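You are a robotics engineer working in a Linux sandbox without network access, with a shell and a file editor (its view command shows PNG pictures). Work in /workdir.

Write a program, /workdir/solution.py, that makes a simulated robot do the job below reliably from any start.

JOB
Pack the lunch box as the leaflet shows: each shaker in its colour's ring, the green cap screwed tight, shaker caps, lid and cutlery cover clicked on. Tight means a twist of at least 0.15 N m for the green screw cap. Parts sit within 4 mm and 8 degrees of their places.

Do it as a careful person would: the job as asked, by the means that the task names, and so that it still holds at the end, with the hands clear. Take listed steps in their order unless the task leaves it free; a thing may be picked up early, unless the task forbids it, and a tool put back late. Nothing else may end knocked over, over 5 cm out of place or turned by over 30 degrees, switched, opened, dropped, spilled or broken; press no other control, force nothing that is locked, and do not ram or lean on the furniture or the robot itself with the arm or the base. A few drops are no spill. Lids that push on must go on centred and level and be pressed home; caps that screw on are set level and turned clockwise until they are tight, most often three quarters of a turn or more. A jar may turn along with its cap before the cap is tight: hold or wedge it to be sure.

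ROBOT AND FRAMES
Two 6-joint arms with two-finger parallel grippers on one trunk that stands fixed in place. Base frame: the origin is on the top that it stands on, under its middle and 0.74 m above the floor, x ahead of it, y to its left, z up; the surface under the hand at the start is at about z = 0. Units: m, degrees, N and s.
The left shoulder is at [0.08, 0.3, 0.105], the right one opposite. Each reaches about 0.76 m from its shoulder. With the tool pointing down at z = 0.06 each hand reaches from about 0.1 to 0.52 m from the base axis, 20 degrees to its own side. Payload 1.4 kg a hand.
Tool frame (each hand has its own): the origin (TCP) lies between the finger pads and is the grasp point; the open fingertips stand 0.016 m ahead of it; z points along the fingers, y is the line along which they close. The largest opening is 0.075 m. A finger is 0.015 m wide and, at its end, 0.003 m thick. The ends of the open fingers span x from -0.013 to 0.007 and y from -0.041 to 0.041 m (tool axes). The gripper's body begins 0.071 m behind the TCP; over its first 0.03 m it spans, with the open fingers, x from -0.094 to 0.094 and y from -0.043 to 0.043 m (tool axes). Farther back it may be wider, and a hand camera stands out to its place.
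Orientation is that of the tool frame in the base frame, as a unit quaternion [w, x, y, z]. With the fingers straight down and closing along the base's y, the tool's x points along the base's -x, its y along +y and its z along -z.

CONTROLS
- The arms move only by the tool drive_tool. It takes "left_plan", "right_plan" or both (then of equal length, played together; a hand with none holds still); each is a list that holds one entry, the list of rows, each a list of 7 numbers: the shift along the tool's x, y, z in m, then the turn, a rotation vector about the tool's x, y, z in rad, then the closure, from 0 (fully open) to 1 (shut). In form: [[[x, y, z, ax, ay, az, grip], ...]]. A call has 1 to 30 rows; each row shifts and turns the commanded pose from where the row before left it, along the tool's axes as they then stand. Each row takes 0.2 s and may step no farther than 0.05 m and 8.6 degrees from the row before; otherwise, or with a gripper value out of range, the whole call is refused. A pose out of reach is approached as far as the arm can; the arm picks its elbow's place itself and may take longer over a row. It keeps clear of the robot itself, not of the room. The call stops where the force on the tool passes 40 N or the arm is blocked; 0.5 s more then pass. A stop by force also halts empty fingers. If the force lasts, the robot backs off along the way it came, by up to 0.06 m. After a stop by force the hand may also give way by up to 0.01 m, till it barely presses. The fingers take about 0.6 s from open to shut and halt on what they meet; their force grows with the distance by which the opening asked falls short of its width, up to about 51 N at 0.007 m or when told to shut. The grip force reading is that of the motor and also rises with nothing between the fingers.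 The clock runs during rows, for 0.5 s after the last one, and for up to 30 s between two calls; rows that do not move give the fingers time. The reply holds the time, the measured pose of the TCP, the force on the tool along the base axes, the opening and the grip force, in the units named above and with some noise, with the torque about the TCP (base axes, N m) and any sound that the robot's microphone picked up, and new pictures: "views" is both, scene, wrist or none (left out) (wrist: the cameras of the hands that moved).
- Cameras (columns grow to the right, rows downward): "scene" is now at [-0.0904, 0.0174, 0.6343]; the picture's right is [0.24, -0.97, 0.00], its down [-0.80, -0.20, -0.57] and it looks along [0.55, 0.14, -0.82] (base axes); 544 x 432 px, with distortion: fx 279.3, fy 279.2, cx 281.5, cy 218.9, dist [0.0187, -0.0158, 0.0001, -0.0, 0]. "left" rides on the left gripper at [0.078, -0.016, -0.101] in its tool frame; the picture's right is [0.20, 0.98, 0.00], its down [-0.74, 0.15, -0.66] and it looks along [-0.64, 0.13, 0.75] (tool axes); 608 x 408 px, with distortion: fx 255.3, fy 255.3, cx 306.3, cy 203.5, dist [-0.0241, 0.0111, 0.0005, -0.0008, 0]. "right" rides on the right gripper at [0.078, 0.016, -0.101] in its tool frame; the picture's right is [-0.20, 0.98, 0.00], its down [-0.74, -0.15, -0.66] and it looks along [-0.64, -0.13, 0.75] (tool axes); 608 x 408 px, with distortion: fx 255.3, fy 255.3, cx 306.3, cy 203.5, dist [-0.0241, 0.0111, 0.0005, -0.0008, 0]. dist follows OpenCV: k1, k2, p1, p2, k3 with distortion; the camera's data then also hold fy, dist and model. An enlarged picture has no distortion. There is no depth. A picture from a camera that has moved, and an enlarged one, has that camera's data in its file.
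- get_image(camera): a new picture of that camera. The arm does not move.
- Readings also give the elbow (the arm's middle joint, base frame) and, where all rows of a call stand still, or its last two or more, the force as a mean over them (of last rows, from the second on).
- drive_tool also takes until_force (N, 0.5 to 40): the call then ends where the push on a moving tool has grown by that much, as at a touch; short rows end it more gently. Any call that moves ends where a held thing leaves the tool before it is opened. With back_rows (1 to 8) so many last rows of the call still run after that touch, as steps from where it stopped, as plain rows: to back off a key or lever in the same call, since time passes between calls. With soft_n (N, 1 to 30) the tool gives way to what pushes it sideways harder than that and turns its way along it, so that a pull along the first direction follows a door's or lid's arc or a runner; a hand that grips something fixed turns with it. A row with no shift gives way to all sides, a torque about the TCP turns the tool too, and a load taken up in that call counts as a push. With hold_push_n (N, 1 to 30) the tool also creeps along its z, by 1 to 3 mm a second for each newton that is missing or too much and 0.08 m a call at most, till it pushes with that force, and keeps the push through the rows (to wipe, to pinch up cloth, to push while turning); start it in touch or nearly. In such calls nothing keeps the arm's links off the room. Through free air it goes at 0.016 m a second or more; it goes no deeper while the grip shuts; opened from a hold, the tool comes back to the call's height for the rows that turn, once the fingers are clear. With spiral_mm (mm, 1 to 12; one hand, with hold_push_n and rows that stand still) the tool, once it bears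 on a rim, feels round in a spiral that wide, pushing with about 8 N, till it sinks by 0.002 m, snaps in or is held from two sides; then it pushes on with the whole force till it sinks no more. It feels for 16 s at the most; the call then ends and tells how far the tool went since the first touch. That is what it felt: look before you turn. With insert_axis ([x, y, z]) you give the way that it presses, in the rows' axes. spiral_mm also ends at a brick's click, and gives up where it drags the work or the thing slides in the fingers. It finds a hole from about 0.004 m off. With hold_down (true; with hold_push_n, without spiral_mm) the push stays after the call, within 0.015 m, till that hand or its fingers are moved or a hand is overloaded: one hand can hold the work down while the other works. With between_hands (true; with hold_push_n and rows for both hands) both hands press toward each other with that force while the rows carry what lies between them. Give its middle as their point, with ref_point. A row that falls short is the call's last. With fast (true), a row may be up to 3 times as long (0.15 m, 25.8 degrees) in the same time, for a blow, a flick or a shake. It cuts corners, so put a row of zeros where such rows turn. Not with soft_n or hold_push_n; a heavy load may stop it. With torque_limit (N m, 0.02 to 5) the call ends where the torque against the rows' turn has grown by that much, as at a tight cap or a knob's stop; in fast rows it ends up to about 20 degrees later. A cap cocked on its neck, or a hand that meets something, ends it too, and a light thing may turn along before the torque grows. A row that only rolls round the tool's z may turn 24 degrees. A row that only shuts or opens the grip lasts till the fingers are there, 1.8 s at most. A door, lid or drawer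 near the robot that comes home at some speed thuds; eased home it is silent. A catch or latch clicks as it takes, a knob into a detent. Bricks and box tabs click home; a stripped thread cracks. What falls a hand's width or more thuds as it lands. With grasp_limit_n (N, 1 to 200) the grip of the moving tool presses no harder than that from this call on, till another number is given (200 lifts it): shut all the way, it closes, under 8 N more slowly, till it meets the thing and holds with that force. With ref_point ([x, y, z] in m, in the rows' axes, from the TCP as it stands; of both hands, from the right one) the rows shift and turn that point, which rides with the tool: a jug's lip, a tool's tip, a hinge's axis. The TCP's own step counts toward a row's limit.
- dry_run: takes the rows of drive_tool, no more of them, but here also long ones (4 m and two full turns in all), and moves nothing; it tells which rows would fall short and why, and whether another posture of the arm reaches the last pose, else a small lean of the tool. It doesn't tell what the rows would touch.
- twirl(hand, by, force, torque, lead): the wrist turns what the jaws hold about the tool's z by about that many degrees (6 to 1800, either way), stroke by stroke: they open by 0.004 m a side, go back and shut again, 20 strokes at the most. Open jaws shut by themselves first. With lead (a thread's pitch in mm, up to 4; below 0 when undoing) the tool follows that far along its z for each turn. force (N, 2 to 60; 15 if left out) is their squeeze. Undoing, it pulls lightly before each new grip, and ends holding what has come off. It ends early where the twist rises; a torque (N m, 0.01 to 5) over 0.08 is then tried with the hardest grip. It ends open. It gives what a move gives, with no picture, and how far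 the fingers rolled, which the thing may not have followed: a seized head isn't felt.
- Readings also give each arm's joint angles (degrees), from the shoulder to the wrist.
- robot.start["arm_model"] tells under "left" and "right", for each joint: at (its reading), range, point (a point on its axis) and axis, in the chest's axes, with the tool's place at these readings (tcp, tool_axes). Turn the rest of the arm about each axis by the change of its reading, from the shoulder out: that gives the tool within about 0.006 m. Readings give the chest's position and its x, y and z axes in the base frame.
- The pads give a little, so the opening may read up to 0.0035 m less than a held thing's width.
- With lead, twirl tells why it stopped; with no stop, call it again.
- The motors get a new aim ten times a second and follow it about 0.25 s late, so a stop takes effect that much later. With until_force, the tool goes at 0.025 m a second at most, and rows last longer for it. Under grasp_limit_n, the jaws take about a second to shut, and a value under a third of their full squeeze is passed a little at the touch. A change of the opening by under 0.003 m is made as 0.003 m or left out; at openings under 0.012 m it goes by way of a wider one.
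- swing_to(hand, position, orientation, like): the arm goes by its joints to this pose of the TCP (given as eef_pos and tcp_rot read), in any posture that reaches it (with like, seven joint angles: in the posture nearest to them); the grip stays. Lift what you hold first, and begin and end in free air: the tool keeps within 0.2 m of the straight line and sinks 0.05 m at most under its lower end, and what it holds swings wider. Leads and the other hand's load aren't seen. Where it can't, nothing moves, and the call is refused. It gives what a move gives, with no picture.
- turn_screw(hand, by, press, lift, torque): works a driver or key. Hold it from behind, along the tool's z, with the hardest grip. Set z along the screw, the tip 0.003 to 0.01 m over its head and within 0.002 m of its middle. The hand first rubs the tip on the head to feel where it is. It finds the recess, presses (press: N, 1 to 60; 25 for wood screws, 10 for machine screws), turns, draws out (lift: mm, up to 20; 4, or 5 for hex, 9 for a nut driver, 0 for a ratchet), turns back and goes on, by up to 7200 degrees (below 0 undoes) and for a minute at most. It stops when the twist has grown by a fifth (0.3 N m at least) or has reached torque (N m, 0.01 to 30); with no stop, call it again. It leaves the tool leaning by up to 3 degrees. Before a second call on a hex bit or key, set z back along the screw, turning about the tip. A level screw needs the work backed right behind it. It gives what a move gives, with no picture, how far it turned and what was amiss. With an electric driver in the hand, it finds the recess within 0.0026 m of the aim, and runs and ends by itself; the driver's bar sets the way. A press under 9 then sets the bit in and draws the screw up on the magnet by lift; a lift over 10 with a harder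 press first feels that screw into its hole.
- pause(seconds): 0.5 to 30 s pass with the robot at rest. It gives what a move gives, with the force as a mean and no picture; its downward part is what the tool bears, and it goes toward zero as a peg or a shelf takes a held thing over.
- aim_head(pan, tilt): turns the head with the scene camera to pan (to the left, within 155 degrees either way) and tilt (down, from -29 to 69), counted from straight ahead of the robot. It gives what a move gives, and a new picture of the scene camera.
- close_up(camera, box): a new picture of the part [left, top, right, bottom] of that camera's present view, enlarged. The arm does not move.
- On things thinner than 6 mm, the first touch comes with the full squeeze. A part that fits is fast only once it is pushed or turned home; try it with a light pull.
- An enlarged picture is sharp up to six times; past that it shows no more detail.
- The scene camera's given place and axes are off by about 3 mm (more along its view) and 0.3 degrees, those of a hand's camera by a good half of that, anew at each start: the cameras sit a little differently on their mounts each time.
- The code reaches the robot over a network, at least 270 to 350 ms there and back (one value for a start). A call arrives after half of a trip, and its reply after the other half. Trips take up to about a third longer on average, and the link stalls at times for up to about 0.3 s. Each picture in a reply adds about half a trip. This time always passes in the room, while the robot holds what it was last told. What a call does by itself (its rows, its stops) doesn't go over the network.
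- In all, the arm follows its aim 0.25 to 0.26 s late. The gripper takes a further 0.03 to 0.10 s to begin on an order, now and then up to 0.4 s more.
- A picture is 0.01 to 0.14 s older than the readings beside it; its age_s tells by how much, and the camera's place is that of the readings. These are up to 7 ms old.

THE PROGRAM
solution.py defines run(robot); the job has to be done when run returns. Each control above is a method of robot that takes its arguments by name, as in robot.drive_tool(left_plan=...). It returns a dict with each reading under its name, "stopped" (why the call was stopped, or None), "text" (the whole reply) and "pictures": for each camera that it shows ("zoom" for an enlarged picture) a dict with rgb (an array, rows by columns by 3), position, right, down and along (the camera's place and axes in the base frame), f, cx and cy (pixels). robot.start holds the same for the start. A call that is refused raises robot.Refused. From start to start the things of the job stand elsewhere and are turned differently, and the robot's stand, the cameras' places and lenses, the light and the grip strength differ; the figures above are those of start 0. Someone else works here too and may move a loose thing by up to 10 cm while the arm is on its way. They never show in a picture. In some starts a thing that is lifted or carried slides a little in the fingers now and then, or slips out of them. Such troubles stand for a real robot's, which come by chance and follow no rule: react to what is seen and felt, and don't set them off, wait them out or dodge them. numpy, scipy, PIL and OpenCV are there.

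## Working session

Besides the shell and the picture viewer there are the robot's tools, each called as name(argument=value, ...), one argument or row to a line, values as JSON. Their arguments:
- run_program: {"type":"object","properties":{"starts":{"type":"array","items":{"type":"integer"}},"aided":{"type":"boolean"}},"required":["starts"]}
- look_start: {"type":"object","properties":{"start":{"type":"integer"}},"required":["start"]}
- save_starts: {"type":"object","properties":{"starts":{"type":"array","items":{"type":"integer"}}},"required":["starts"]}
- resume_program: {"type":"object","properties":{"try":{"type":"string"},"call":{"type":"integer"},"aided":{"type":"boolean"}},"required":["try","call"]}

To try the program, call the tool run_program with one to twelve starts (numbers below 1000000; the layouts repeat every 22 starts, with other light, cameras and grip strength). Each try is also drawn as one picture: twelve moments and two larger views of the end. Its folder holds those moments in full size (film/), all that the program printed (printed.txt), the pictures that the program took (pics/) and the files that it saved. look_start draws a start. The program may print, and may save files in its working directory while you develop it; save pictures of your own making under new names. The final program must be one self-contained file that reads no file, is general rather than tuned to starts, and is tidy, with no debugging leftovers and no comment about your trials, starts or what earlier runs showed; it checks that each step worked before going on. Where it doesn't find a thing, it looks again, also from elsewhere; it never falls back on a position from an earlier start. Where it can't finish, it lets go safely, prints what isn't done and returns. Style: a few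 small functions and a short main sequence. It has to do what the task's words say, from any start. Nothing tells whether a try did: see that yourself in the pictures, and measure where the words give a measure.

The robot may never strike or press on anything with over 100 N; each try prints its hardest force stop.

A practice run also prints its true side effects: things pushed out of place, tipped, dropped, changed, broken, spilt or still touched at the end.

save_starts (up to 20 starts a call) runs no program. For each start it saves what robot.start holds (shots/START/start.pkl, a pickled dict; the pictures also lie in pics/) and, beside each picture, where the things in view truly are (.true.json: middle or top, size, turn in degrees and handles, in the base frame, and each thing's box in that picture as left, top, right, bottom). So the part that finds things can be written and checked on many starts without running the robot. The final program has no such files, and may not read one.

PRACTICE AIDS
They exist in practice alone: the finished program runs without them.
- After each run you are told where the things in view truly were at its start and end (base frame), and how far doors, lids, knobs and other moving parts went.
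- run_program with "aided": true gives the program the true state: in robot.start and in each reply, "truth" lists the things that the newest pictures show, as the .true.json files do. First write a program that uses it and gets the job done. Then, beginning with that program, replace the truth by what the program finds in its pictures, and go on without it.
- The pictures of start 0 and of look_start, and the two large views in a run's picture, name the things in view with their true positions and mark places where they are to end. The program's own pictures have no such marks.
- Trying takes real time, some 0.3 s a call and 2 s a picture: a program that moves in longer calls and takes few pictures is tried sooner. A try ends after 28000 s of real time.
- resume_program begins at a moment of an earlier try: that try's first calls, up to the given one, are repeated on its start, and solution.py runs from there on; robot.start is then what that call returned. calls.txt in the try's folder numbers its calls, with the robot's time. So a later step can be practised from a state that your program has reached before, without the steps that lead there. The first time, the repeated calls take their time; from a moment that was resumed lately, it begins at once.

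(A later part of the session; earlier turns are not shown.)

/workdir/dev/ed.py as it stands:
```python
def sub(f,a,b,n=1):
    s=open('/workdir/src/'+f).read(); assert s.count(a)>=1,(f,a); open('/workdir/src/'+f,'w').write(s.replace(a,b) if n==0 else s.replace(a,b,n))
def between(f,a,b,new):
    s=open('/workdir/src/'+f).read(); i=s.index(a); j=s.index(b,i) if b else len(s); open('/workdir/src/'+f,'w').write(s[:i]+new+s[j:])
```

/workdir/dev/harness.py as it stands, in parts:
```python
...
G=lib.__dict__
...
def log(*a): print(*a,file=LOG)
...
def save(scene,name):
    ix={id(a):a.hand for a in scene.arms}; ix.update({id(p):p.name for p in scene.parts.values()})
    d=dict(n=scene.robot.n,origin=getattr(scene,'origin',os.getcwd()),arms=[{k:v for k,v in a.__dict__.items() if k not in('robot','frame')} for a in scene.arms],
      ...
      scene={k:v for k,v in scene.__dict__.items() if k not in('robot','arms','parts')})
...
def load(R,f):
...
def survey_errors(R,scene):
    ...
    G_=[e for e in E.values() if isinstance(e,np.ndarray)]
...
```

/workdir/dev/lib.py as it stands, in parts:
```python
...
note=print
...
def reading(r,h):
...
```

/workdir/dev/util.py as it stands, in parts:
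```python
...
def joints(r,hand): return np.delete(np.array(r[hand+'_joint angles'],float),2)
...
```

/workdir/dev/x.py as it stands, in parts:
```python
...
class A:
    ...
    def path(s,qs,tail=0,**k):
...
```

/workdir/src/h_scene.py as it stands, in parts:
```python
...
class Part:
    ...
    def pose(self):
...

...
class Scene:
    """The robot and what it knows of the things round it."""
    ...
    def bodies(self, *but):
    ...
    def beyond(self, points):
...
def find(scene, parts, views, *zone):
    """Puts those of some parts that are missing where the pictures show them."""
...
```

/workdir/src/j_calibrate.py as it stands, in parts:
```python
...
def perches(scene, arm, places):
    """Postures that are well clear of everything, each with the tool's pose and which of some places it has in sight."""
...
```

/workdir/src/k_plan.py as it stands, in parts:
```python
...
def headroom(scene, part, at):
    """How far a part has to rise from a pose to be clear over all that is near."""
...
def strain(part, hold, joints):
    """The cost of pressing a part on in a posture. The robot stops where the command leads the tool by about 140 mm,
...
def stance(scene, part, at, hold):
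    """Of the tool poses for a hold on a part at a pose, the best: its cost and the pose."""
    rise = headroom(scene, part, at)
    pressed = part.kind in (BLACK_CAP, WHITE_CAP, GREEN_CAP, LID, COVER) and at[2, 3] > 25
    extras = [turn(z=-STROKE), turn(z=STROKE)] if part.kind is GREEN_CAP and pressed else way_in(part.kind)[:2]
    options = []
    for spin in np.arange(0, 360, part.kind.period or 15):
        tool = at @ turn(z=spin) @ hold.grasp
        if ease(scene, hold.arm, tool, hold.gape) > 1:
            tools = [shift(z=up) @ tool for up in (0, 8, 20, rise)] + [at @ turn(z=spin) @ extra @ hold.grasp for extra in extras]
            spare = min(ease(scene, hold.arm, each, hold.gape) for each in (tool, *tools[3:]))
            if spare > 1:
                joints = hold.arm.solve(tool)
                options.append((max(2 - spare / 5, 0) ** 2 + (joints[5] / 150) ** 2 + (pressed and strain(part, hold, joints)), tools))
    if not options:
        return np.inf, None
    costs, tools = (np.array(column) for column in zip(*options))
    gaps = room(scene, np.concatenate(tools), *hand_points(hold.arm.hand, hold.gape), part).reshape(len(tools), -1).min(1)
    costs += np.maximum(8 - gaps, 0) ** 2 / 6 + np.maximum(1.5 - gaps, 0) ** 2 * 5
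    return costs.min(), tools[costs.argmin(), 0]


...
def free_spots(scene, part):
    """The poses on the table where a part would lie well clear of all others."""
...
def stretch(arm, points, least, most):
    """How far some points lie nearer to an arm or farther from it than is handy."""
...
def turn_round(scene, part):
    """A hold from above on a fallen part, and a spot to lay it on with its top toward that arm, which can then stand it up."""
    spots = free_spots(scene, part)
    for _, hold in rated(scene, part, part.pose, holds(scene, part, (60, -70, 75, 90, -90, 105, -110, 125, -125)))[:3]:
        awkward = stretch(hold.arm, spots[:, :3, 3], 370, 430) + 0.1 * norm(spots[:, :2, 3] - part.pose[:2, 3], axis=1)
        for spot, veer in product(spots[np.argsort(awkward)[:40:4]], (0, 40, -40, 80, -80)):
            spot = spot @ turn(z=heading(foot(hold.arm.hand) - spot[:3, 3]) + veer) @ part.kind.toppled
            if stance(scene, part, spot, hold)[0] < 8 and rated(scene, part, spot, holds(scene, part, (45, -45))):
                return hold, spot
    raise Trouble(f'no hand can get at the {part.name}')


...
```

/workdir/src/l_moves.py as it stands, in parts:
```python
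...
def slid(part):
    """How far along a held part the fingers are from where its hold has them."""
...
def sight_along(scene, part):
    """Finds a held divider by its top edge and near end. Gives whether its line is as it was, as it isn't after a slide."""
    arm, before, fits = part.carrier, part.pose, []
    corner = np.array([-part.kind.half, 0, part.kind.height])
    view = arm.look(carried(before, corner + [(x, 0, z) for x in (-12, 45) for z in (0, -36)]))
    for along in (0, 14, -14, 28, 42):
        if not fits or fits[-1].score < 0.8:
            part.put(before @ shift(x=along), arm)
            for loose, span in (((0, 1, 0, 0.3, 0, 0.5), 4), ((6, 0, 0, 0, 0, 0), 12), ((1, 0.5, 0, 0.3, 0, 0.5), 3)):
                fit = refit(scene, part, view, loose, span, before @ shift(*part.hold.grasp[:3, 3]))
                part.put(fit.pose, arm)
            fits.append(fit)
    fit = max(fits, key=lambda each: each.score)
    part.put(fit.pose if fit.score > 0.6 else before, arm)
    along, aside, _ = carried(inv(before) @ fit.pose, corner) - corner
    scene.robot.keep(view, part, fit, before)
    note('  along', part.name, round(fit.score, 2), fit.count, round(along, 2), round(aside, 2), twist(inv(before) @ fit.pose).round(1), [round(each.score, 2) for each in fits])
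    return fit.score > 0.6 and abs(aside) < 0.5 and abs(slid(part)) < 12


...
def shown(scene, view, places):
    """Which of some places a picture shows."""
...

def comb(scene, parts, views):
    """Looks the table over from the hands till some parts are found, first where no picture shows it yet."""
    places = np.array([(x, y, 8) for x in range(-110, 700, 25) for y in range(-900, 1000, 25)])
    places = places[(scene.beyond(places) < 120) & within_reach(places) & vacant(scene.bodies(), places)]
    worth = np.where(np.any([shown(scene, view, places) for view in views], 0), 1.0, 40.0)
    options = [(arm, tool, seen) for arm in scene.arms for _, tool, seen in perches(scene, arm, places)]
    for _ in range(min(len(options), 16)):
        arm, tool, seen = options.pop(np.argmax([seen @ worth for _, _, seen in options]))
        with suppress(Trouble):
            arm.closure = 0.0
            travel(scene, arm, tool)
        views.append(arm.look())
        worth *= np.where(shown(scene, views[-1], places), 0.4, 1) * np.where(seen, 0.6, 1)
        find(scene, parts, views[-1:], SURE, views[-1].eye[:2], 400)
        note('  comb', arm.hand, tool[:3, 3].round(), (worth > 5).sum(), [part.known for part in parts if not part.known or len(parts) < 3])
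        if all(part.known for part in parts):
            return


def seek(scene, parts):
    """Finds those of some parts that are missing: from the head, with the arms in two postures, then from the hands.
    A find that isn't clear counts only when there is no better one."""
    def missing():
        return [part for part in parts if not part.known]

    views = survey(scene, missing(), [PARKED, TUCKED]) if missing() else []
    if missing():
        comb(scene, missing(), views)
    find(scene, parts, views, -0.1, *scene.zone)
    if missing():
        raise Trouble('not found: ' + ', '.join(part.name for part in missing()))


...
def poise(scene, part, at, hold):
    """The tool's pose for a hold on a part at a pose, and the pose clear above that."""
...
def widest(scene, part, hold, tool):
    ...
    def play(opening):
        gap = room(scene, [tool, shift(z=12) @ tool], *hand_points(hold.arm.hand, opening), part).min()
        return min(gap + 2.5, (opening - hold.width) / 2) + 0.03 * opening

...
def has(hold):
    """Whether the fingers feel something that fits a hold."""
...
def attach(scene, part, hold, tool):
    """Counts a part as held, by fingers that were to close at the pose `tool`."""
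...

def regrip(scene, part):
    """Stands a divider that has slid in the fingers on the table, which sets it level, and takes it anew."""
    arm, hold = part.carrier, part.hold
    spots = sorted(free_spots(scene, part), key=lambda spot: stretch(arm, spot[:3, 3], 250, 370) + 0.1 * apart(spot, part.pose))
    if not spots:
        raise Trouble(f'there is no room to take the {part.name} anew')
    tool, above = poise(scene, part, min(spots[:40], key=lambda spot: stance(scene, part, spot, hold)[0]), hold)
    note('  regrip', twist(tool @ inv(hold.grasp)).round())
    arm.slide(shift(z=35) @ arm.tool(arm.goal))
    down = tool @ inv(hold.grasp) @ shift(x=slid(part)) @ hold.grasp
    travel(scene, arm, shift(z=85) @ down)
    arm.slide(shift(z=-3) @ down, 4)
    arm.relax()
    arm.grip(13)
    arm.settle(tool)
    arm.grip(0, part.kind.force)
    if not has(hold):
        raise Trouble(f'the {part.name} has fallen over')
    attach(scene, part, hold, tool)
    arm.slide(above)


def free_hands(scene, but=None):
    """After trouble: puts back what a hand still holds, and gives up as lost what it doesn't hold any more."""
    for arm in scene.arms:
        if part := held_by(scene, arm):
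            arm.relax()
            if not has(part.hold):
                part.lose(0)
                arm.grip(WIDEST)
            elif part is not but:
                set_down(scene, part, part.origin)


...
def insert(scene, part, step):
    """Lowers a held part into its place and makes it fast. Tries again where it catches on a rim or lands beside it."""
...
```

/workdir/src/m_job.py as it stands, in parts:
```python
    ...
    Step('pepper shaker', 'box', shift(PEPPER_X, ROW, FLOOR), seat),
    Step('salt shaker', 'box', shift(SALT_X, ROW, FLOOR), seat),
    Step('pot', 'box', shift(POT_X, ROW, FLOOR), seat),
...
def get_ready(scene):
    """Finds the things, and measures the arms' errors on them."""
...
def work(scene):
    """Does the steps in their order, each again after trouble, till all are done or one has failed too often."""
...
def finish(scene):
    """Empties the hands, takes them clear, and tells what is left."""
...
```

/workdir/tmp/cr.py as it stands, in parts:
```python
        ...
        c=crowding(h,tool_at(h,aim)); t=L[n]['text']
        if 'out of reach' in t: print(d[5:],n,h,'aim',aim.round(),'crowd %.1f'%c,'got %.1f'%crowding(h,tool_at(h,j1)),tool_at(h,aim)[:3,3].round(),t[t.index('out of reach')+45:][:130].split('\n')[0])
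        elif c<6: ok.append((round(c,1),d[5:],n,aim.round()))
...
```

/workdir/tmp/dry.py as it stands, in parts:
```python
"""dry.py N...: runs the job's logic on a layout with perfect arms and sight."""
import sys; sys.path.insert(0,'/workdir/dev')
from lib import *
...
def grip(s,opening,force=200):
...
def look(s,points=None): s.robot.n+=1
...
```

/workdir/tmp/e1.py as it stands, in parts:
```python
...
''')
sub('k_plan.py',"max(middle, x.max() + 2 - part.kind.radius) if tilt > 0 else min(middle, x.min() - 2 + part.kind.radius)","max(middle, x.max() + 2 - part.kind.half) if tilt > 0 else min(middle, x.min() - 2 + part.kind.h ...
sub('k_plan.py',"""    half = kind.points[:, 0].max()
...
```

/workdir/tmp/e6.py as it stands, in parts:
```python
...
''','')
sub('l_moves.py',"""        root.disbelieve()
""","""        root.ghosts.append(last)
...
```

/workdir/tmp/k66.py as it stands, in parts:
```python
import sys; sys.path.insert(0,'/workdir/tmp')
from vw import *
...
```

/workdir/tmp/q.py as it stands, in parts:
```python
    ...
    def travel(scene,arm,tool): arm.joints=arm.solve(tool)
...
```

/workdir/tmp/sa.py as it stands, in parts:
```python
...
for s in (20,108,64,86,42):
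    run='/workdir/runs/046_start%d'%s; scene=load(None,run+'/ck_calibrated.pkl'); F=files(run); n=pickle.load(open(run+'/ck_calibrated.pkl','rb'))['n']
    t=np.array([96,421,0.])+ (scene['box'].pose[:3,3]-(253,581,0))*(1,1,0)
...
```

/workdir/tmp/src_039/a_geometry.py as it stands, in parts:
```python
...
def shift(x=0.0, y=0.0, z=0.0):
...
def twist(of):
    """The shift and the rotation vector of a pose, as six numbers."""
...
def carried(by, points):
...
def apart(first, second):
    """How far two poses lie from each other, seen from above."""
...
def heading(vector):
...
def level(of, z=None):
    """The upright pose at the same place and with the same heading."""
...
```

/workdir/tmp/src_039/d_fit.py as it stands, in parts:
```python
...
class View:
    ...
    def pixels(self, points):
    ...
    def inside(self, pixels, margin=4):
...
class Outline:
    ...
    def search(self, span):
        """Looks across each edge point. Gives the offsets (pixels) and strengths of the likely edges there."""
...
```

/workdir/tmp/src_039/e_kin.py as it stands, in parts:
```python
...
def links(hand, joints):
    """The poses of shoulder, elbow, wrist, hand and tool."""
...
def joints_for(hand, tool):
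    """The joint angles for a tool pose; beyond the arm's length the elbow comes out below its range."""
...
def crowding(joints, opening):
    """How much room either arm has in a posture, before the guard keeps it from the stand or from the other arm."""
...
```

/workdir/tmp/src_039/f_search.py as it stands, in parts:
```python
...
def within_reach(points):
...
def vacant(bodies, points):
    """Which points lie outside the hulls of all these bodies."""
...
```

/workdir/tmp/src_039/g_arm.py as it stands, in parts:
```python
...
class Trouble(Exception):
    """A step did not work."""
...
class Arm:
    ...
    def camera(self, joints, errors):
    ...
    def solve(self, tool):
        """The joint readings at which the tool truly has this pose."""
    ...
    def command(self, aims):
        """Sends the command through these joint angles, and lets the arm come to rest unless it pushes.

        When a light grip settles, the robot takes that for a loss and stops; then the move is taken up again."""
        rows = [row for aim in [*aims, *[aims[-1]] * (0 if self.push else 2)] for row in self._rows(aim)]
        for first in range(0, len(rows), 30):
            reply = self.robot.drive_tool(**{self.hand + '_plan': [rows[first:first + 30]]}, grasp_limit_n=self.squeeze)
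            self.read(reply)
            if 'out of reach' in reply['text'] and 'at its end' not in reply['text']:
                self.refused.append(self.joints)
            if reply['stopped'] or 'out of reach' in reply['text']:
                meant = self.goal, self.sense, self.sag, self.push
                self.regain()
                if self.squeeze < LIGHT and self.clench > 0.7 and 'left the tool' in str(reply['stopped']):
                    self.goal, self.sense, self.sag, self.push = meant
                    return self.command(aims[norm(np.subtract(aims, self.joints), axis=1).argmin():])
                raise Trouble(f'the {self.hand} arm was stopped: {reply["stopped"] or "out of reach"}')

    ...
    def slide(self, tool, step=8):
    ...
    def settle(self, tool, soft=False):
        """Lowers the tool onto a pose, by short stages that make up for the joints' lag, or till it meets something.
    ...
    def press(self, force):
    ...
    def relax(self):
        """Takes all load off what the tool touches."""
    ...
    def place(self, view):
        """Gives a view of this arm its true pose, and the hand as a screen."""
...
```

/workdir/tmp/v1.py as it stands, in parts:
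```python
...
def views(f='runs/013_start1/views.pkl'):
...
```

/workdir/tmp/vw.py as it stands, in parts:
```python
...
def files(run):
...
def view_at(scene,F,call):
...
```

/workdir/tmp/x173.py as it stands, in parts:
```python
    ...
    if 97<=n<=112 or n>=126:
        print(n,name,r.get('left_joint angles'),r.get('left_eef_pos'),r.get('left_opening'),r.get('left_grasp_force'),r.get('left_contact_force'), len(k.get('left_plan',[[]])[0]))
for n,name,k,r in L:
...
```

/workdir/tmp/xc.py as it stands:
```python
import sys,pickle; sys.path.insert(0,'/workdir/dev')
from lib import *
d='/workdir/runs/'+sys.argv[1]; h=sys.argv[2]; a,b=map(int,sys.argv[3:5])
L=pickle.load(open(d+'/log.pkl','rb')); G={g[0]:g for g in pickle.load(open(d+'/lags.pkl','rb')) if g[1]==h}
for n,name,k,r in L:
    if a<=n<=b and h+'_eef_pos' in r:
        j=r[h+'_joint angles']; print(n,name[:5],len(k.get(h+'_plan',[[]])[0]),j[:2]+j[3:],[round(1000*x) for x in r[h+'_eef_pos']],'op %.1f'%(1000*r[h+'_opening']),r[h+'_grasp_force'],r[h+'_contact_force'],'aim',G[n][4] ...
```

```bash
cd /workdir; cat > /tmp/e.py <<'E'
import sys; sys.path.insert(0,'/workdir/dev')
from ed import *
between('l_moves.py','def regrip(','def free_hands(','''def regrip(scene, part):
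    """Stands a divider that has slid in the fingers on the table, which sets it level, and takes it anew, at a height
    that the fingertips feel from the table."""
    arm, hold = part.carrier, part.hold
    spots = sorted(free_spots(scene, part), key=lambda spot: stretch(arm, spot[:3, 3], 290, 390) + 0.1 * apart(spot, part.pose))
    if not spots:
        raise Trouble(f'there is no room to take the {part.name} anew')
    tool, above = poise(scene, part, min(spots[:40], key=lambda spot: stance(scene, part, spot, hold)[0]), hold)
    note('  regrip', twist(tool @ inv(hold.grasp)).round())
    arm.slide(shift(z=35) @ arm.tool(arm.goal))
    down = tool @ inv(hold.grasp) @ shift(x=slid(part)) @ hold.grasp
    travel(scene, arm, shift(z=85) @ down)
    arm.settle(shift(z=-8) @ down)
    arm.press(8)
    arm.relax()
    tool = level(part.pose, 0) @ hold.grasp
    arm.grip(13)
    tool = shift(z=arm.settle(shift(z=-30) @ tool) - 30 + part.kind.pads[0] - 0.5) @ tool
    note('  table', (tool @ inv(hold.grasp))[2, 3].round(1))
    arm.relax()
    arm.slide(shift(z=6) @ tool, 4)
    arm.settle(tool)
    arm.grip(0, part.kind.force)
    if not has(hold):
        raise Trouble(f'the {part.name} has fallen over')
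    attach(scene, part, hold, tool)
    arm.slide(shift(z=headroom(scene, part, part.pose)) @ tool)


''')
sub('l_moves.py',"    tool, above = poise(scene, part, min(spots[:40], key=lambda spot: stance(scene, part, spot, hold)[0]), hold)","    tool, _ = poise(scene, part, min(spots[:40], key=lambda spot: stance(scene, part, spot, hold)[0]), hold)")
sub('l_moves.py',"part.put(fit.pose if fit.score > 0.6 else before, arm)","part.put(fit.pose if fit.score > 0.5 else before, arm)")
between('l_moves.py','def comb(','def seek(','''def beneath(camera, places):
    """Which of some places a camera looks steeply down on. Seen from aside, a white thing in shade looks like the table."""
    return norm(places[:, :2] - camera[:2, 3], axis=1) < 0.55 * camera[2, 3]


def comb(scene, parts, views):
    """Looks the table over from the hands till some parts are found, first where no picture shows it yet."""
    places = np.array([(x, y, 15) for x in range(-110, 700, 25) for y in range(-900, 1000, 25)])
    places = places[(scene.beyond(places) < 120) & within_reach(places) & vacant(scene.bodies(), places)]
    worth = np.where(np.any([shown(scene, view, places) for view in views], 0), 1.0, 40.0)
    options = [(arm, tool, seen & beneath(tool @ arm.mount, places)) for arm in scene.arms for _, tool, seen in perches(scene, arm, places)]
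    for _ in range(min(len(options), 24)):
        arm, tool, seen = options.pop(np.argmax([seen @ worth for _, _, seen in options]))
        with suppress(Trouble):
            arm.closure = 0.0
            travel(scene, arm, tool)
        views.append(arm.look())
        worth *= np.where(seen, np.where(shown(scene, views[-1], places), 0.2, 0.6), 1)
        find(scene, parts, views[-1:], 0.1, views[-1].eye[:2], 250)
        note('  comb', arm.hand, tool[:3, 3].round(), (worth > 9).sum(), [part.known for part in parts if not part.known or len(parts) < 3])
        if all(part.known for part in parts):
            return


''')
sub('k_plan.py',"""                return hold, spot
    raise Trouble(f'no hand can get at the {part.name}')""","""                return hold, spot
    return None, None""")
E
python3 /tmp/e.py; cat tmp/dry.py | head -60
```

```text
"""dry.py N...: runs the job's logic on a layout with perfect arms and sight."""
import sys; sys.path.insert(0,'/workdir/dev')
from lib import *
import lib,re
G=lib.__dict__
class Fake:
    Refused=KeyError
    n=0; last={'left_grasp_force':0,'right_grasp_force':0,'left_contact_force':0,'right_contact_force':0}
    def __init__(s,st): s.start=pickle.load(open('shots/0/start.pkl','rb'))
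    def mark(s,*a): pass
def layout(st):
    if os.path.exists('tmp/layout%d.pkl'%st): return pickle.load(open('tmp/layout%d.pkl'%st,'rb'))
    f=[f for f in sorted(glob.glob('runs/*_start%d/ck_calibrated.pkl'%st))][-1]
    return {n:p['offset'] for n,p in pickle.load(open(f,'rb'))['parts'].items() if p.get('found',True)}
def follow(s,path):
    s.robot.n+=1; s.aim=s.goal=s.joints=path[-1]
    if min(slack(j) for j in path)<-1.5: out.append("!range")
    if min(crowding(j,s.gape) for j in path)<-8: out.append('!crowd %.0f'%min(crowding(j,s.gape) for j in path))
    s.snapped|=s.push>15; s.clench=3; s.torque=.4
    if s.closure<1: s.opening=75*(1-s.closure)
def grip(s,opening,force=200):
    s.robot.n+=1; s.closure=1-opening/75; s.opening=opening or getattr(s,'wanted',0); s.clench=3
Arm.follow,Arm.grip=follow,grip
def look(s,points=None): s.robot.n+=1
Arm.look=look
_take=take
def take(scene,part,hold): hold.arm.wanted=hold.width; _take(scene,part,hold)
G.update(astray=lambda *a:np.zeros(2),take=take,locate=lambda *a:0,keep_up=lambda *a:0,check_hold=lambda *a:1,sight_along=lambda *a:1,verify=lambda *a:0,inspect=lambda *a:0,seek=lambda *a:0)
def pr(*a):
    if not a: return
    t=' '.join(map(str,a))
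    if a[0]=='plan': out.append('| %s %.0f %s%s%s'%(a[1].replace(' divider','D').replace('frittata ','F').replace('tomato ','T').replace(' shaker',''),a[2],a[3] and a[3][0][0],a[3] and a[3][1],'' if a[4] is None else '*'))
    elif a[0]=='Trouble:' or 'Not done' in t or a[0] in('room','draw'): out.append('!!'+t)
    elif 'blur' in t and V: out.append('b%s'%a[2])
    elif 'side view' in t and V: out.append('>%s'%a[1])
G['print']=G['note']=pr
V='-v' in sys.argv
def make(st):
    scene=Scene(Fake(st))
    for n,o in layout(st).items():
        if o is not None: scene[n].put(o)
    for a in scene.arms: a.goal=a.joints=a.aim=TUCKED.copy()
    scene.stake_out()
    return scene
if __name__=='__main__':
  for st in [int(a) for a in sys.argv[1:] if a[0]!='-']:
    out=[]; scene=make(st); t=time.time()
    for s in STEPS:
        if not scene[s.part].known: out.append('?'+s.part); scene.done.add(s.part)
    b=scene['box'].pose
    while True:
        work(scene); left=[s for s in STEPS if s.part not in scene.done]
        if not left: break
        s=left[0]; scene[s.part].put(scene[s.base].pose@s.offset,scene[s.base]); scene.done.add(s.part); out.append('FAILED')
    finish(scene)
    o=[x for k,x in enumerate(out) if x not in out[max(0,k-3):k] or x[0] in 'b>']
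    print(st,twist(b)[[0,1,5]].round(),'%.0fs'%(time.time()-t),scene.robot.n,'calls',' '.join(o))
```

```bash
cd /workdir; cat > tmp/cb.py <<'E'
import sys; sys.path.insert(0,'/workdir/tmp')
from vw import *
for s,name,t in ((20,'salt shaker',(96,421)),(42,'salt shaker',(105,428)),(65,'pot',(113,420))):
    run='/workdir/runs/046_start%d'%s; scene=load(None,run+'/ck_calibrated.pkl'); F=files(run); scene[name].found=False; t=np.array([[*t,20.]])
    H=[c for c in F if c<135 and c>80 and F[c][0]=='scene' and 'zoom' in F[c][1]][:24]; views=[]
    for k,c in enumerate(H):
        v=view_at(scene,F,c)
        for a in scene.arms: a.joints=PARKED if k<12 else TUCKED
        v.screens=[b for a in scene.arms for b in a.bodies()]; views.append(v)
    out=[]
    def travel(scene,arm,tool): arm.joints=arm.solve(tool)
    def look(arm):
        v=copy(arm.frame); v.joints=arm.joints; v.opening=75; arm.place(v); out.append('%s%s%s'%(arm.hand[0],tuple(int(x) for x in v.eye[:2]),'*'*int((shown(scene,v,t)&beneath(v.pose,t))[0] and v.inside(v.pixels(t[0]),25)))); return v
    G.update(travel=travel,find=lambda *a:0,note=lambda *a:out.append(str(a[3]))); Arm.look=look; t0=time.time()
    comb(scene,[scene[name]],views); print(s,len(H),' '.join(out).replace(', ',','),round(time.time()-t0))
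E
cd tmp/w; python3 ../cb.py
```

```text
20 24 l(37,460)* 57 l(241,610) 53 l(539,542) 49 l(155,795) 45 l(335,13) 44 l(262,301) 43 l(469,584) 40 l(452,191) 38 l(338,600) 36 l(63,469)* 35 r(375,84) 34 l(377,339) 34 l(329,495) 33 r(151,182) 33 l(239,622) 32 l(425,223) 31 l(119,485)* 31 l(116,818) 30 l(437,436) 30 l(-3,623) 30 l(244,611) 30 l(408,154) 30 l(282,343) 30 l(336,562) 30 1
42 24 l(50,471)* 58 l(257,619) 56 l(250,621) 52 l(295,353) 51 l(549,552) 48 l(347,611) 46 l(419,163) 45 l(479,594) 42 l(163,805) 40 l(76,479)* 39 l(459,471) 37 l(248,725) 35 r(159,186) 35 l(387,349) 34 r(382,87) 34 l(339,506) 33 l(126,497)* 33 l(247,633) 33 l(8,633) 33 l(448,446) 33 l(463,200) 33 l(220,51) 33 l(347,573) 33 r(459,41) 33 1
65 24 l(304,349) 53 l(79,467)* 47 l(373,393) 45 l(401,-75) 41 l(250,642) 37 l(552,560) 34 l(310,404) 34 l(471,201) 32 l(96,53) 32 l(128,404)* 31 l(348,510) 27 r(373,77) 27 l(398,531) 26 l(217,229) 26 l(251,631) 26 r(90,-63) 26 l(340,335) 26 l(490,178) 26 r(-3,86) 26 l(486,597) 26 l(244,453) 26 l(341,-75) 26 l(427,164) 26 l(68,579) 26 1
```

```bash
cd /workdir; awk '/^--- spoon/,/^--- cover/' runs/046_start223/log.txt | grep -v 'blur\|checkpoint' | cut -c1-150 | sed 's/  */ /g'; ls runs/046_start223/fits | grep -i 'fork\|lid' | tail -32 | tr '\n' ' '
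```

```text
--- spoon # 698
plan spoon 38.6 ('left', 34.86) [200. 620. 180.] 7.1 18.2
 locate spoon 0.88 189 [-0.9 0.3 -1.9 -0. -0.2 0.5]
 locate spoon 1.0 378 [-0.7 0. -0.9 -0. -0. 0.1]
 settle 0 0.5 [ 0.5 -0.2 0.6]
 grasp spoon [ 0.8 0.6 1.9 -0.2 -0.2 -0. ] opening 9.0 10 35.9
 settle 0 5.3 [-2.6 -0.4 -3.1]
plan spoon 18.4 ('left', 0.0) None 0.2 18.2
 locate spoon 0.88 135 [-2.3 6.4 -0.7 -0. -0. 0.8]
 locate spoon 0.99 290 [-0.2 -0.6 0.6 -0.1 -0.2 -0.3]
 settle 0 2.4 [-0. 0.9 0.3]
 grasp spoon [ 0.5 1.4 -0.3 -0.3 0.2 0.3] opening 9.0 10 32.0
 in hand spoon 1.0 198 [ 0.4 -0. -2.4 -0.3 2.1 -0.5]
 locate lid 0.97 607 [ 0.1 -0. -0.8 0.1 0.1 -0.1]
 settle 0 4.7 [ 0.5 -0. -1.4]
 down [ 0.7 -0. 1.4 -0.2 -0.4 0.2] [ 0.7 -0. 1.4]
 locate lid 0.94 654 [-0.1 0.9 -0.1 0.1 0.1 0. ]
 verify spoon 0.83 151 [ 0.4 0.3 0.1 -0.1 -0.2 0.1] [0.4 0.3]
 TRUE [ 1.7 13.8 59. -0. ] tilt 0 top 67
--- fork # 751
plan fork 30.6 ('left', -24.0) [220. 620. 150.] 3.8 18.2
 locate fork 0.95 219 [-3.8 1.2 -1.1 0. 0. 1. ]
 locate fork 0.91 375 [ 1.6 0.5 -1.5 0. 0. 0. ]
 settle 0 0.6 [ 2.6 0.3 -5.2]
 grasp fork [ 2.6 0.3 -5.2 -0.3 0.4 -0.4] opening 27.1 10 0.1

Trouble: the fingers missed the fork
--- fork # 767
plan fork 29.5 ('left', 45.0) None 8.5 18.2
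 wide fork 0.51 0.49 [-2.1 -1.4 -1.4 0. 0.2 0.5]
 locate fork 0.51 265 [ 0.4 -0.7 0.3 0. 0. 1. ]
 wide fork 0.64 0.69 [-4.1 -1.5 -2.7 0. 0.2 -0.3]
 locate fork 0.64 367 [-0.7 -1. -1. 0. 0.1 -0.4]
 settle 0 1.5 [-0.2 -1.1 -0.2]
 grasp fork [-1. -0.9 -0.3 0.2 0.1 -0.1] opening 8.8 10 31.9
 side view 1.01 [ 91. -15. 15. -0. 0. 40.]
 in hand fork 0.82 294 [ 0.6 0.2 0.7 0.4 -2.4 0.4]
 locate lid 0.84 906 [ 0.1 0.4 0.4 0.1 -0.2 -0.1]
 settle 4 6.2 [-3.3 -0.8 -4.5]
 caught [ 0.7 1. 5.5 0.5 -0.1 0.2]
 side view 0.98 [ 91. -15. 15. 0. -0. 40.]
 in hand fork 0.76 292 [-1.3 -0.2 0.7 0.5 2.5 -0.1]
 locate lid 0.84 906 [-0. 0. 0. 0. -0.1 -0. ]
 settle 0 11.6 [-3.7 -0.7 -3.9]
 caught [ 0.1 0.7 5.4 -0. 0. 0.2]
 side view 0.98 [ 91. -15. 15. 0. 0. 40.]
 in hand fork 0.68 286 [-0.9 0.1 0.1 0.3 2.8 -0.2]
 locate lid 0.85 912 [ 0. -0.2 0.1 0. -0. 0. ]
 settle 4 5.6 [-4.1 -1. -4.1]
 caught [ 0.3 1.2 5.7 0.4 -0.1 0. ]
 side view 0.97 [ 91. -15. 15. -0. -0. 40.]
 in hand fork 0.71 308 [ 1.5 1.7 2. -1.3 5.9 -0.8]
 locate lid 0.82 934 [-0.1 -0.3 -0. -0. -0. 0. ]
 settle 0 1.2 [ 0.6 -0.5 -0.2]
 down [ 0.6 0.5 -0.4 0.1 -0.3 -0.1] [ 0.6 -0.9 -0.4]
 side view 0.73 [-38. -32. 15. 20. -50. 36.]
 locate lid 0.87 914 [ 0.9 0.9 -0.7 0.1 0.1 0.3]
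 verify fork 0.81 147 [ 0.4 2. 0. -0. -0.2 -0.5] [0.4 2. ]
 TRUE [ 1.7 -10.9 59. -1. ] tilt 0 top 67
--- cover # 841
737_9_lid.jpg 738_1_lid.jpg 751_2_lid.jpg 751_3_lid.jpg 754_4_fork.jpg 754_5_fork.jpg 756_6_fork.jpg 771_0_fork.jpg 771_8_fork.jpg 771_9_fork.jpg 774_1_fork.jpg 774_2_fork.jpg 786_3_lid.jpg 787_4_fork.jpg 787_5_lid.jpg 800_6_lid.jpg 801_7_fork.jpg 801_8_lid.jpg 814_9_lid.jpg 815_0_fork.jpg 815_1_fork.jpg 815_2_lid.jpg 826_3_lid.jpg 827_4_fork.jpg 827_5_fork.jpg 827_6_lid.jpg 841_7_lid.jpg 841_8_lid.jpg 848_9_lid.jpg 855_0_lid.jpg 871_4_lid.jpg 872_6_lid.jpg 
```

```bash
cd /workdir; awk '/^--- frittata 1/,/^--- frittata 2/' runs/046_start20/log.txt | grep -v 'checkpoint' | cut -c1-130 | sed 's/  */ /g' | head -24; python3 tmp/xc.py 046_start20 left 228 246 | cut -c1-150 | sed 's/, /,/g'; cat tmp/gc.py | head -30
```

```text
--- frittata 1 # 227
plan frittata 1 6.4 ('left', 12.0) None 0.7 4.3
 blur frittata 1 inf
 side view 0.52 [-50. 0. 15. -0. -12. -0.]
 locate frittata 1 0.81 122 [ 2.1 0. 2.1 0.7 -5. -0.7]
#231 left hand out of reach, approached as far as the arm can: row 6 (row 6: the arm would meet the robot's body; short by 0.007 m

Trouble: the left arm was stopped: out of reach
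--- frittata 1 # 232
plan frittata 1 12.7 ('left', 24.0) None 0.7 9.3
 blur frittata 1 inf
 side view 0.56 [-38. 32. 15. -8. -23. -39.]
 locate frittata 1 0.9 85 [-1.9 0.4 1.4 0.5 4.6 0.3]
#236 left hand out of reach, approached as far as the arm can: row 8 (row 8: the arm would meet the robot's body; short by 0.004 m

Trouble: the left arm was stopped: out of reach
--- frittata 1 # 237
plan frittata 1 17.8 ('left', 24.0) None 0.7 9.3
 blur frittata 1 inf
 side view 0.52 [-50. -0. 15. -0. -24. 0.]
 locate frittata 1 0.85 94 [-0.5 -0.3 -0.6 -0.8 1.9 0.1]
#241 left hand out of reach, approached as far as the arm can: row 6 (row 6: the arm would meet the robot's body; short by 0.008 m

Trouble: the left arm was stopped: out of reach
228 swing 0 [-47.2,30.5,70.8,76.9,91.3,-18.5] [300,585,102] op 8.1 0.0 [0.0,0.2,0.4] aim 
229 drive 22 [14.3,-19.9,131.4,67.3,90.9,38.7] [200,239,78] op 73.1 0.0 [0.4,0.4,0.9] aim [ 15.1 -19.5 132.1  66.6  91.8  39.7]
231 drive 15 [35.9,-33.8,139.4,67.9,99.5,58.6] [160,216,71] op 60.0 0.1 [1.7,-0.4,0.9] aim [ 41.  -34.9 141.6  67.1 102.6  64.4]
232 swing 0 [35.7,-34.0,139.5,67.8,99.8,59.3] [161,216,71] op 60.0 0.2 [-0.1,-0.2,-0.4] aim 
233 swing 0 [35.7,-34.0,139.5,67.8,99.8,59.3] [161,216,71] op 60.0 0.1 [-0.4,-0.2,0.1] aim 
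234 drive 17 [32.6,-12.9,125.7,65.5,91.3,16.3] [203,198,81] op 73.1 0.1 [0.3,1.2,0.7] aim [ 32.8 -12.3 126.6  65.   91.8  16.7]
236 drive 17 [53.6,-34.5,139.4,70.1,110.6,70.1] [153,208,73] op 60.0 0.1 [0.9,0.2,0.3] aim [ 58.1 -37.5 142.5  70.2 115.5  81.6]
237 swing 0 [53.4,-34.6,139.4,70.0,111.1,70.5] [154,208,73] op 60.0 0.0 [-0.8,0.4,-0.8] aim 
238 swing 0 [53.5,-34.5,139.4,70.0,111.1,70.3] [154,208,73] op 60.0 0.1 [0.3,-0.2,-0.3] aim 
239 drive 15 [14.8,-20.3,130.8,68.1,91.0,39.0] [199,238,82] op 73.1 0.1 [-0.3,1.4,0.9] aim [ 15.4 -19.9 131.5  67.6  91.6  39.7]
241 drive 15 [44.8,-34.0,138.9,70.0,107.6,68.2] [160,216,73] op 59.5 0.1 [2.5,-0.3,0.5] aim [ 58.1 -37.5 142.7  70.1 115.5  81.6]
242 swing 0 [45.0,-34.0,139.0,69.9,107.7,68.5] [160,216,73] op 59.5 0.1 [0.0,0.1,0.0] aim 
243 swing 0 [44.9,-34.0,139.0,69.9,107.7,68.5] [160,216,73] op 59.5 0.0 [-0.8,-0.3,-0.3] aim 
244 drive 15 [17.9,-19.0,136.7,69.8,83.0,41.6] [155,218,65] op 72.6 0.2 [0.0,0.4,0.7] aim [ 18.4 -18.3 137.5  69.   83.5  42.1]
246 drive 8 [18.1,-19.3,137.1,69.5,82.9,41.9] [154,217,64] op 60.4 0.1 [0.3,1.7,1.6] aim [ 18.3 -18.5 137.7  69.   83.4  42.2]
import sys,pickle
L=pickle.load(open('/workdir/runs/'+sys.argv[1]+'/log.pkl','rb')); a,b=map(int,sys.argv[2:4])
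for n,name,k,r in L:
    for h in('left','right'):
        if a<=n<=b and h+'_plan' in k:
            print(n,h,len(k[h+'_plan'][0]),'lim',k.get('grasp_limit_n'),'cmd %.1f'%(75*(1-k[h+'_plan'][0][-1][6])),'op %.1f'%(1000*r[h+'_opening']),r[h+'_grasp_force'],[round(1000*x) for x in r[h+'_eef_pos']],r[h+'_contact_force'],r['time'],(r['stopped'] or '')[:60])
```

```bash
cd /workdir; cat > tmp/ref.py <<'E'
import sys; sys.path.insert(0,'/workdir/dev')
from lib import *
out=[]
for f in sorted(glob.glob('/workdir/runs/04[0-9]*/log.pkl')+glob.glob('/workdir/runs/03[5-9]*/log.pkl')):
    for n,name,k,r in pickle.load(open(f,'rb')):
        if name=='drive_tool' and "meet the robot" in r.get('text',''):
            h='left' if 'left_plan' in k else 'right'; j=joints_for(h,reading(r,h)); op=1000*r[h+'_opening']
            _,_,wrist,_,tool=links('left',j)
            balls = [(x, side * y, z) for x, y, z in ((-4, op / 2, 5), (1, op / 2 + 18, -60), (-69, 45, -65)) for side in (-1, 1)]
            ways = np.r_[carried(tool, [*balls, (90, -21, -103)]), carried(wrist, [(22, 10, -26)])][:, None] - RODS[:, :3]
            rods = RODS[:, 3:6] - RODS[:, :3]; ways -= rods * np.clip((ways * rods).sum(2) / (rods * rods).sum(1), 0, 1)[..., None]
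            D=(norm(ways, axis=2) + RODS[:, 6])-np.array((79, 79, 80, 80, 93, 93, 79, 133))[:,None]
            print(f.split('/')[-2][-12:].replace('_start',':'),n,h[0],j.round().astype(int),round(op),'crowd %.1f'%D.min(),np.unravel_index(D.argmin(),D.shape)[0],np.unravel_index(D.argmin(),D.shape)[1],D.min(1).round().astype(int))
E
python3 tmp/ref.py | sed 's/  */ /g' | awk '{k=$1 int($2/30)} c[k]++<2' | cut -c1-110
```

```text
035:149 337 r [ 6 -50 156 49 81 65] 0 crowd 27.8 5 2 [82 82 74 42 98 28 85 33]
035:149 534 r [-18 -23 142 31 86 -13] 0 crowd 31.5 6 2 [168 168 127 136 171 188 31 112]
037:159 796 r [107 45 45 78 98 -33] 54 crowd 30.7 7 6 [ 93 58 68 53 112 47 39 31]
043:208 373 r [ 88 17 106 45 94 13] 41 crowd 4.9 2 4 [ 6 32 5 50 57 88 17 55]
046:108 238 l [ 36 -33 139 68 100 60] 60 crowd 3.9 3 2 [ 64 29 92 4 108 44 74 99]
046:108 243 l [ 46 -34 139 70 108 70] 60 crowd 1.1 3 2 [ 63 28 87 1 104 38 71 98]
046:108 248 l [ 48 -34 139 71 109 71] 60 crowd 1.0 3 2 [ 62 28 87 1 104 38 71 98]
046:20 231 l [ 36 -34 139 68 99 59] 60 crowd 2.4 3 2 [ 62 28 89 2 106 44 71 97]
046:20 236 l [ 54 -34 139 70 111 70] 60 crowd 0.6 3 2 [ 58 29 81 1 104 39 65 96]
046:20 241 l [ 45 -34 139 70 108 68] 60 crowd 1.7 3 2 [ 63 29 87 2 105 40 70 98]
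046:223 559 l [ 0 -28 142 67 89 31] 60 crowd 2.2 3 2 [55 14 66 2 98 58 26 92]
046:42 262 l [ 41 -35 145 63 102 65] 60 crowd -1.6 3 2 [56 22 74 -2 99 32 58 76]
046:42 265 l [ 41 -35 145 63 102 66] 74 crowd -5.3 3 2 [ 64 21 82 -5 101 33 59 77]
046:42 270 l [ 45 -33 139 70 108 69] 60 crowd 1.8 3 2 [ 63 28 87 2 105 40 69 98]
046:64 238 l [ 35 -33 139 68 99 59] 60 crowd 3.2 3 2 [ 62 29 90 3 106 44 72 98]
046:64 243 l [ 45 -33 139 69 108 68] 60 crowd 2.0 3 2 [ 62 29 85 2 105 40 68 97]
046:64 248 l [ 51 -36 138 72 110 73] 60 crowd 0.0 3 2 [ 62 28 89 0 103 36 74 99]
046:86 257 l [ 37 -33 139 68 100 60] 60 crowd 2.7 3 2 [ 61 28 88 3 106 42 73 97]
046:86 262 l [ 46 -33 139 70 108 69] 60 crowd 0.9 3 2 [ 61 27 86 1 104 39 69 98]
046:86 951 r [105 36 78 54 141 33] 50 crowd 7.9 6 5 [11 45 57 71 27 48 8 40]
046:86 954 r [105 36 76 56 140 32] 50 crowd 13.0 0 1 [13 47 61 73 29 45 14 41]
046:86 960 r [105 36 76 56 140 33] 50 crowd 13.2 6 5 [15 49 62 71 30 47 13 40]
046:86 963 r [105 36 76 57 140 32] 50 crowd 12.3 6 5 [16 50 63 71 31 46 12 40]
```

```bash
cd /workdir; python3 tmp/dry.py 0 1 2 3 4 5 6 7 8 9 10 > /tmp/d0a 2>&1 & python3 tmp/dry.py 12 13 14 15 16 17 18 19 20 21 > /tmp/d0b 2>&1; wait; cat > /tmp/e.py <<'E'
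import sys; sys.path.insert(0,'/workdir/dev')
from ed import *
sub('k_plan.py',"""                options.append((max(2 - spare / 5, 0) ** 2 + (joints[5] / 150) ** 2 + (pressed and strain(part, hold, joints)), tools))""",
"""                cramped = max(2 - spare / 5, 0) ** 2 + max(4 - spare, 0) ** 2
                options.append((cramped + (joints[5] / 150) ** 2 + (pressed and strain(part, hold, joints)), tools))""")
sub('l_moves.py',"""        return min(gap + 2.5, (opening - hold.width) / 2) + 0.03 * opening""",
"""        guard = min(crowding(hold.arm.solve(shift(z=up) @ tool), opening) for up in (0, 20, 40))
        return min(gap + 2.5, guard - 2, (opening - hold.width) / 2) + 0.03 * opening""")
E
python3 /tmp/e.py; python3 tmp/dry.py 0 1 2 3 4 5 6 7 8 9 10 > /tmp/d1a 2>&1 & python3 tmp/dry.py 12 13 14 15 16 17 18 19 20 21 > /tmp/d1b 2>&1; wait; tail -n 2 /tmp/d1a | cut -c1-300; wc -l /tmp/d[01][ab]
```

```text
9 [305. 270. -91.] 20s 526 calls | longD 2 l12.0 | shortD 6 l24.0 | F1 4 l12.0 | F2 4 l0.0 | ice pack 6 l12.0 | T1 1 l0.0 | T2 3 l-12.0 | T3 1 l12.0 | pepper 19 l45.0* | pepper 2 l0.0 | salt 0 l0.0 | pot 2 l0.0 | black cap 9 r0.0* | black cap 1 l0.0 | white cap 0 l0.0 | green cap 1 l0.0 | lid 0 l0.0
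10 [294. 155. -88.] 20s 509 calls | longD 2 l12.0 | shortD 5 l24.0 | F1 13 r35.0 | F2 4 l12.0 | ice pack 6 l12.0 | T1 1 r0.0 | T2 4 r24.0 | T3 4 r24.0 | pepper 5 r12.0 | salt 0 l0.0 | pot 2 l0.0 | black cap 10 r-12.0* | black cap 1 l0.0 | white cap 3 r12.0 | green cap 7 l-12.0 | lid 0 l0.0 | spoon 1
   11 /tmp/d0a
   10 /tmp/d0b
   11 /tmp/d1a
   10 /tmp/d1b
   42 total
```

```bash
cd /workdir; python3 - <<'E'
A=open('/tmp/d0a').readlines()+open('/tmp/d0b').readlines(); B=open('/tmp/d1a').readlines()+open('/tmp/d1b').readlines()
import re
for a,b in zip(A,B):
    sa,sb=([x.strip() for x in l.split('|')[1:]] for l in (a,b)); key=lambda x:re.sub(r' \d+ ',' ',x)
    ka,kb=set(map(key,sa)),set(map(key,sb))
    print(a.split()[0],[x[:60] for x in sa if key(x) not in kb],'->',[x[:60] for x in sb if key(x) not in ka], '| hi', [x[:30] for x in sb if re.search(r' (\d+) [lr]',x) and int(re.search(r' (\d+) [lr]',x).group(1))>=28], 'TROUBLE' if 'Trouble' in b or '!crowd' in b or '!range' in b else '')
E
```

```text
0 [] -> [] | hi [] 
1 ['F1 11 l-12.0', 'T1 3 l0.0'] -> ['F1 12 r0.0*', 'F1 4 l0.0', 'T1 3 l-12.0'] | hi [] 
2 [] -> [] | hi [] 
3 [] -> [] | hi ['spoon 38 l34.86*', 'fork 29 l45.0'] TROUBLE
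4 [] -> [] | hi [] 
5 [] -> [] | hi [] 
6 [] -> [] | hi [] 
7 [] -> [] | hi [] 
8 [] -> [] | hi [] 
9 [] -> [] | hi [] 
10 ['black cap 10 r0.0'] -> ['black cap 10 r-12.0*', 'black cap 1 l0.0'] | hi [] 
12 [] -> [] | hi ['spoon 44 l35.0*'] 
13 [] -> [] | hi [] 
14 [] -> [] | hi [] 
15 [] -> [] | hi [] 
16 ['cover 8 l35.0'] -> ['cover 10 l45.0'] | hi [] 
17 ['green cap 4 l0.0'] -> ['green cap 6 l-12.0'] | hi [] 
18 [] -> [] | hi [] 
19 [] -> [] | hi [] 
20 ['salt 12 l-24.0', 'cover 17 l35.0*'] -> ['salt 15 l-24.0*', 'salt 0 l0.0', 'cover 17 l45.0*'] | hi [] 
21 ['T3 6 l0.13'] -> ['T3 8 l35.0'] | hi [] 
```

```bash
cd /workdir; grep '^3 ' /tmp/d1a | cut -c330-900; cat > solution.py <<'E'
import sys; sys.path.insert(0,'/workdir/dev')
from harness import *
_sa=G['sight_along']; calls={}
def sight_along(scene,part):
    ok=_sa(scene,part); calls[part.name]=calls.get(part.name,0)+1
    return ok and calls[part.name]!=2
G['sight_along']=sight_along
@main
def run(R):
    calls.clear()
    scene=R.scene=Scene(R)
    get_ready(scene); save(scene,'calibrated')
    R.aim_head(pan=heading(scene['box'].pose[:,3]-HEAD)*.6,tilt=55)
    log('survey',survey_errors(R,scene))
    work(scene); finish(scene)
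E
```

```text
0.0 | green cap 3 l0.0 | lid 1 l0.0 | spoon 38 l34.86* | spoon 18 l0.0 | fork 29 l45.0 | cover 9 l45.0
```

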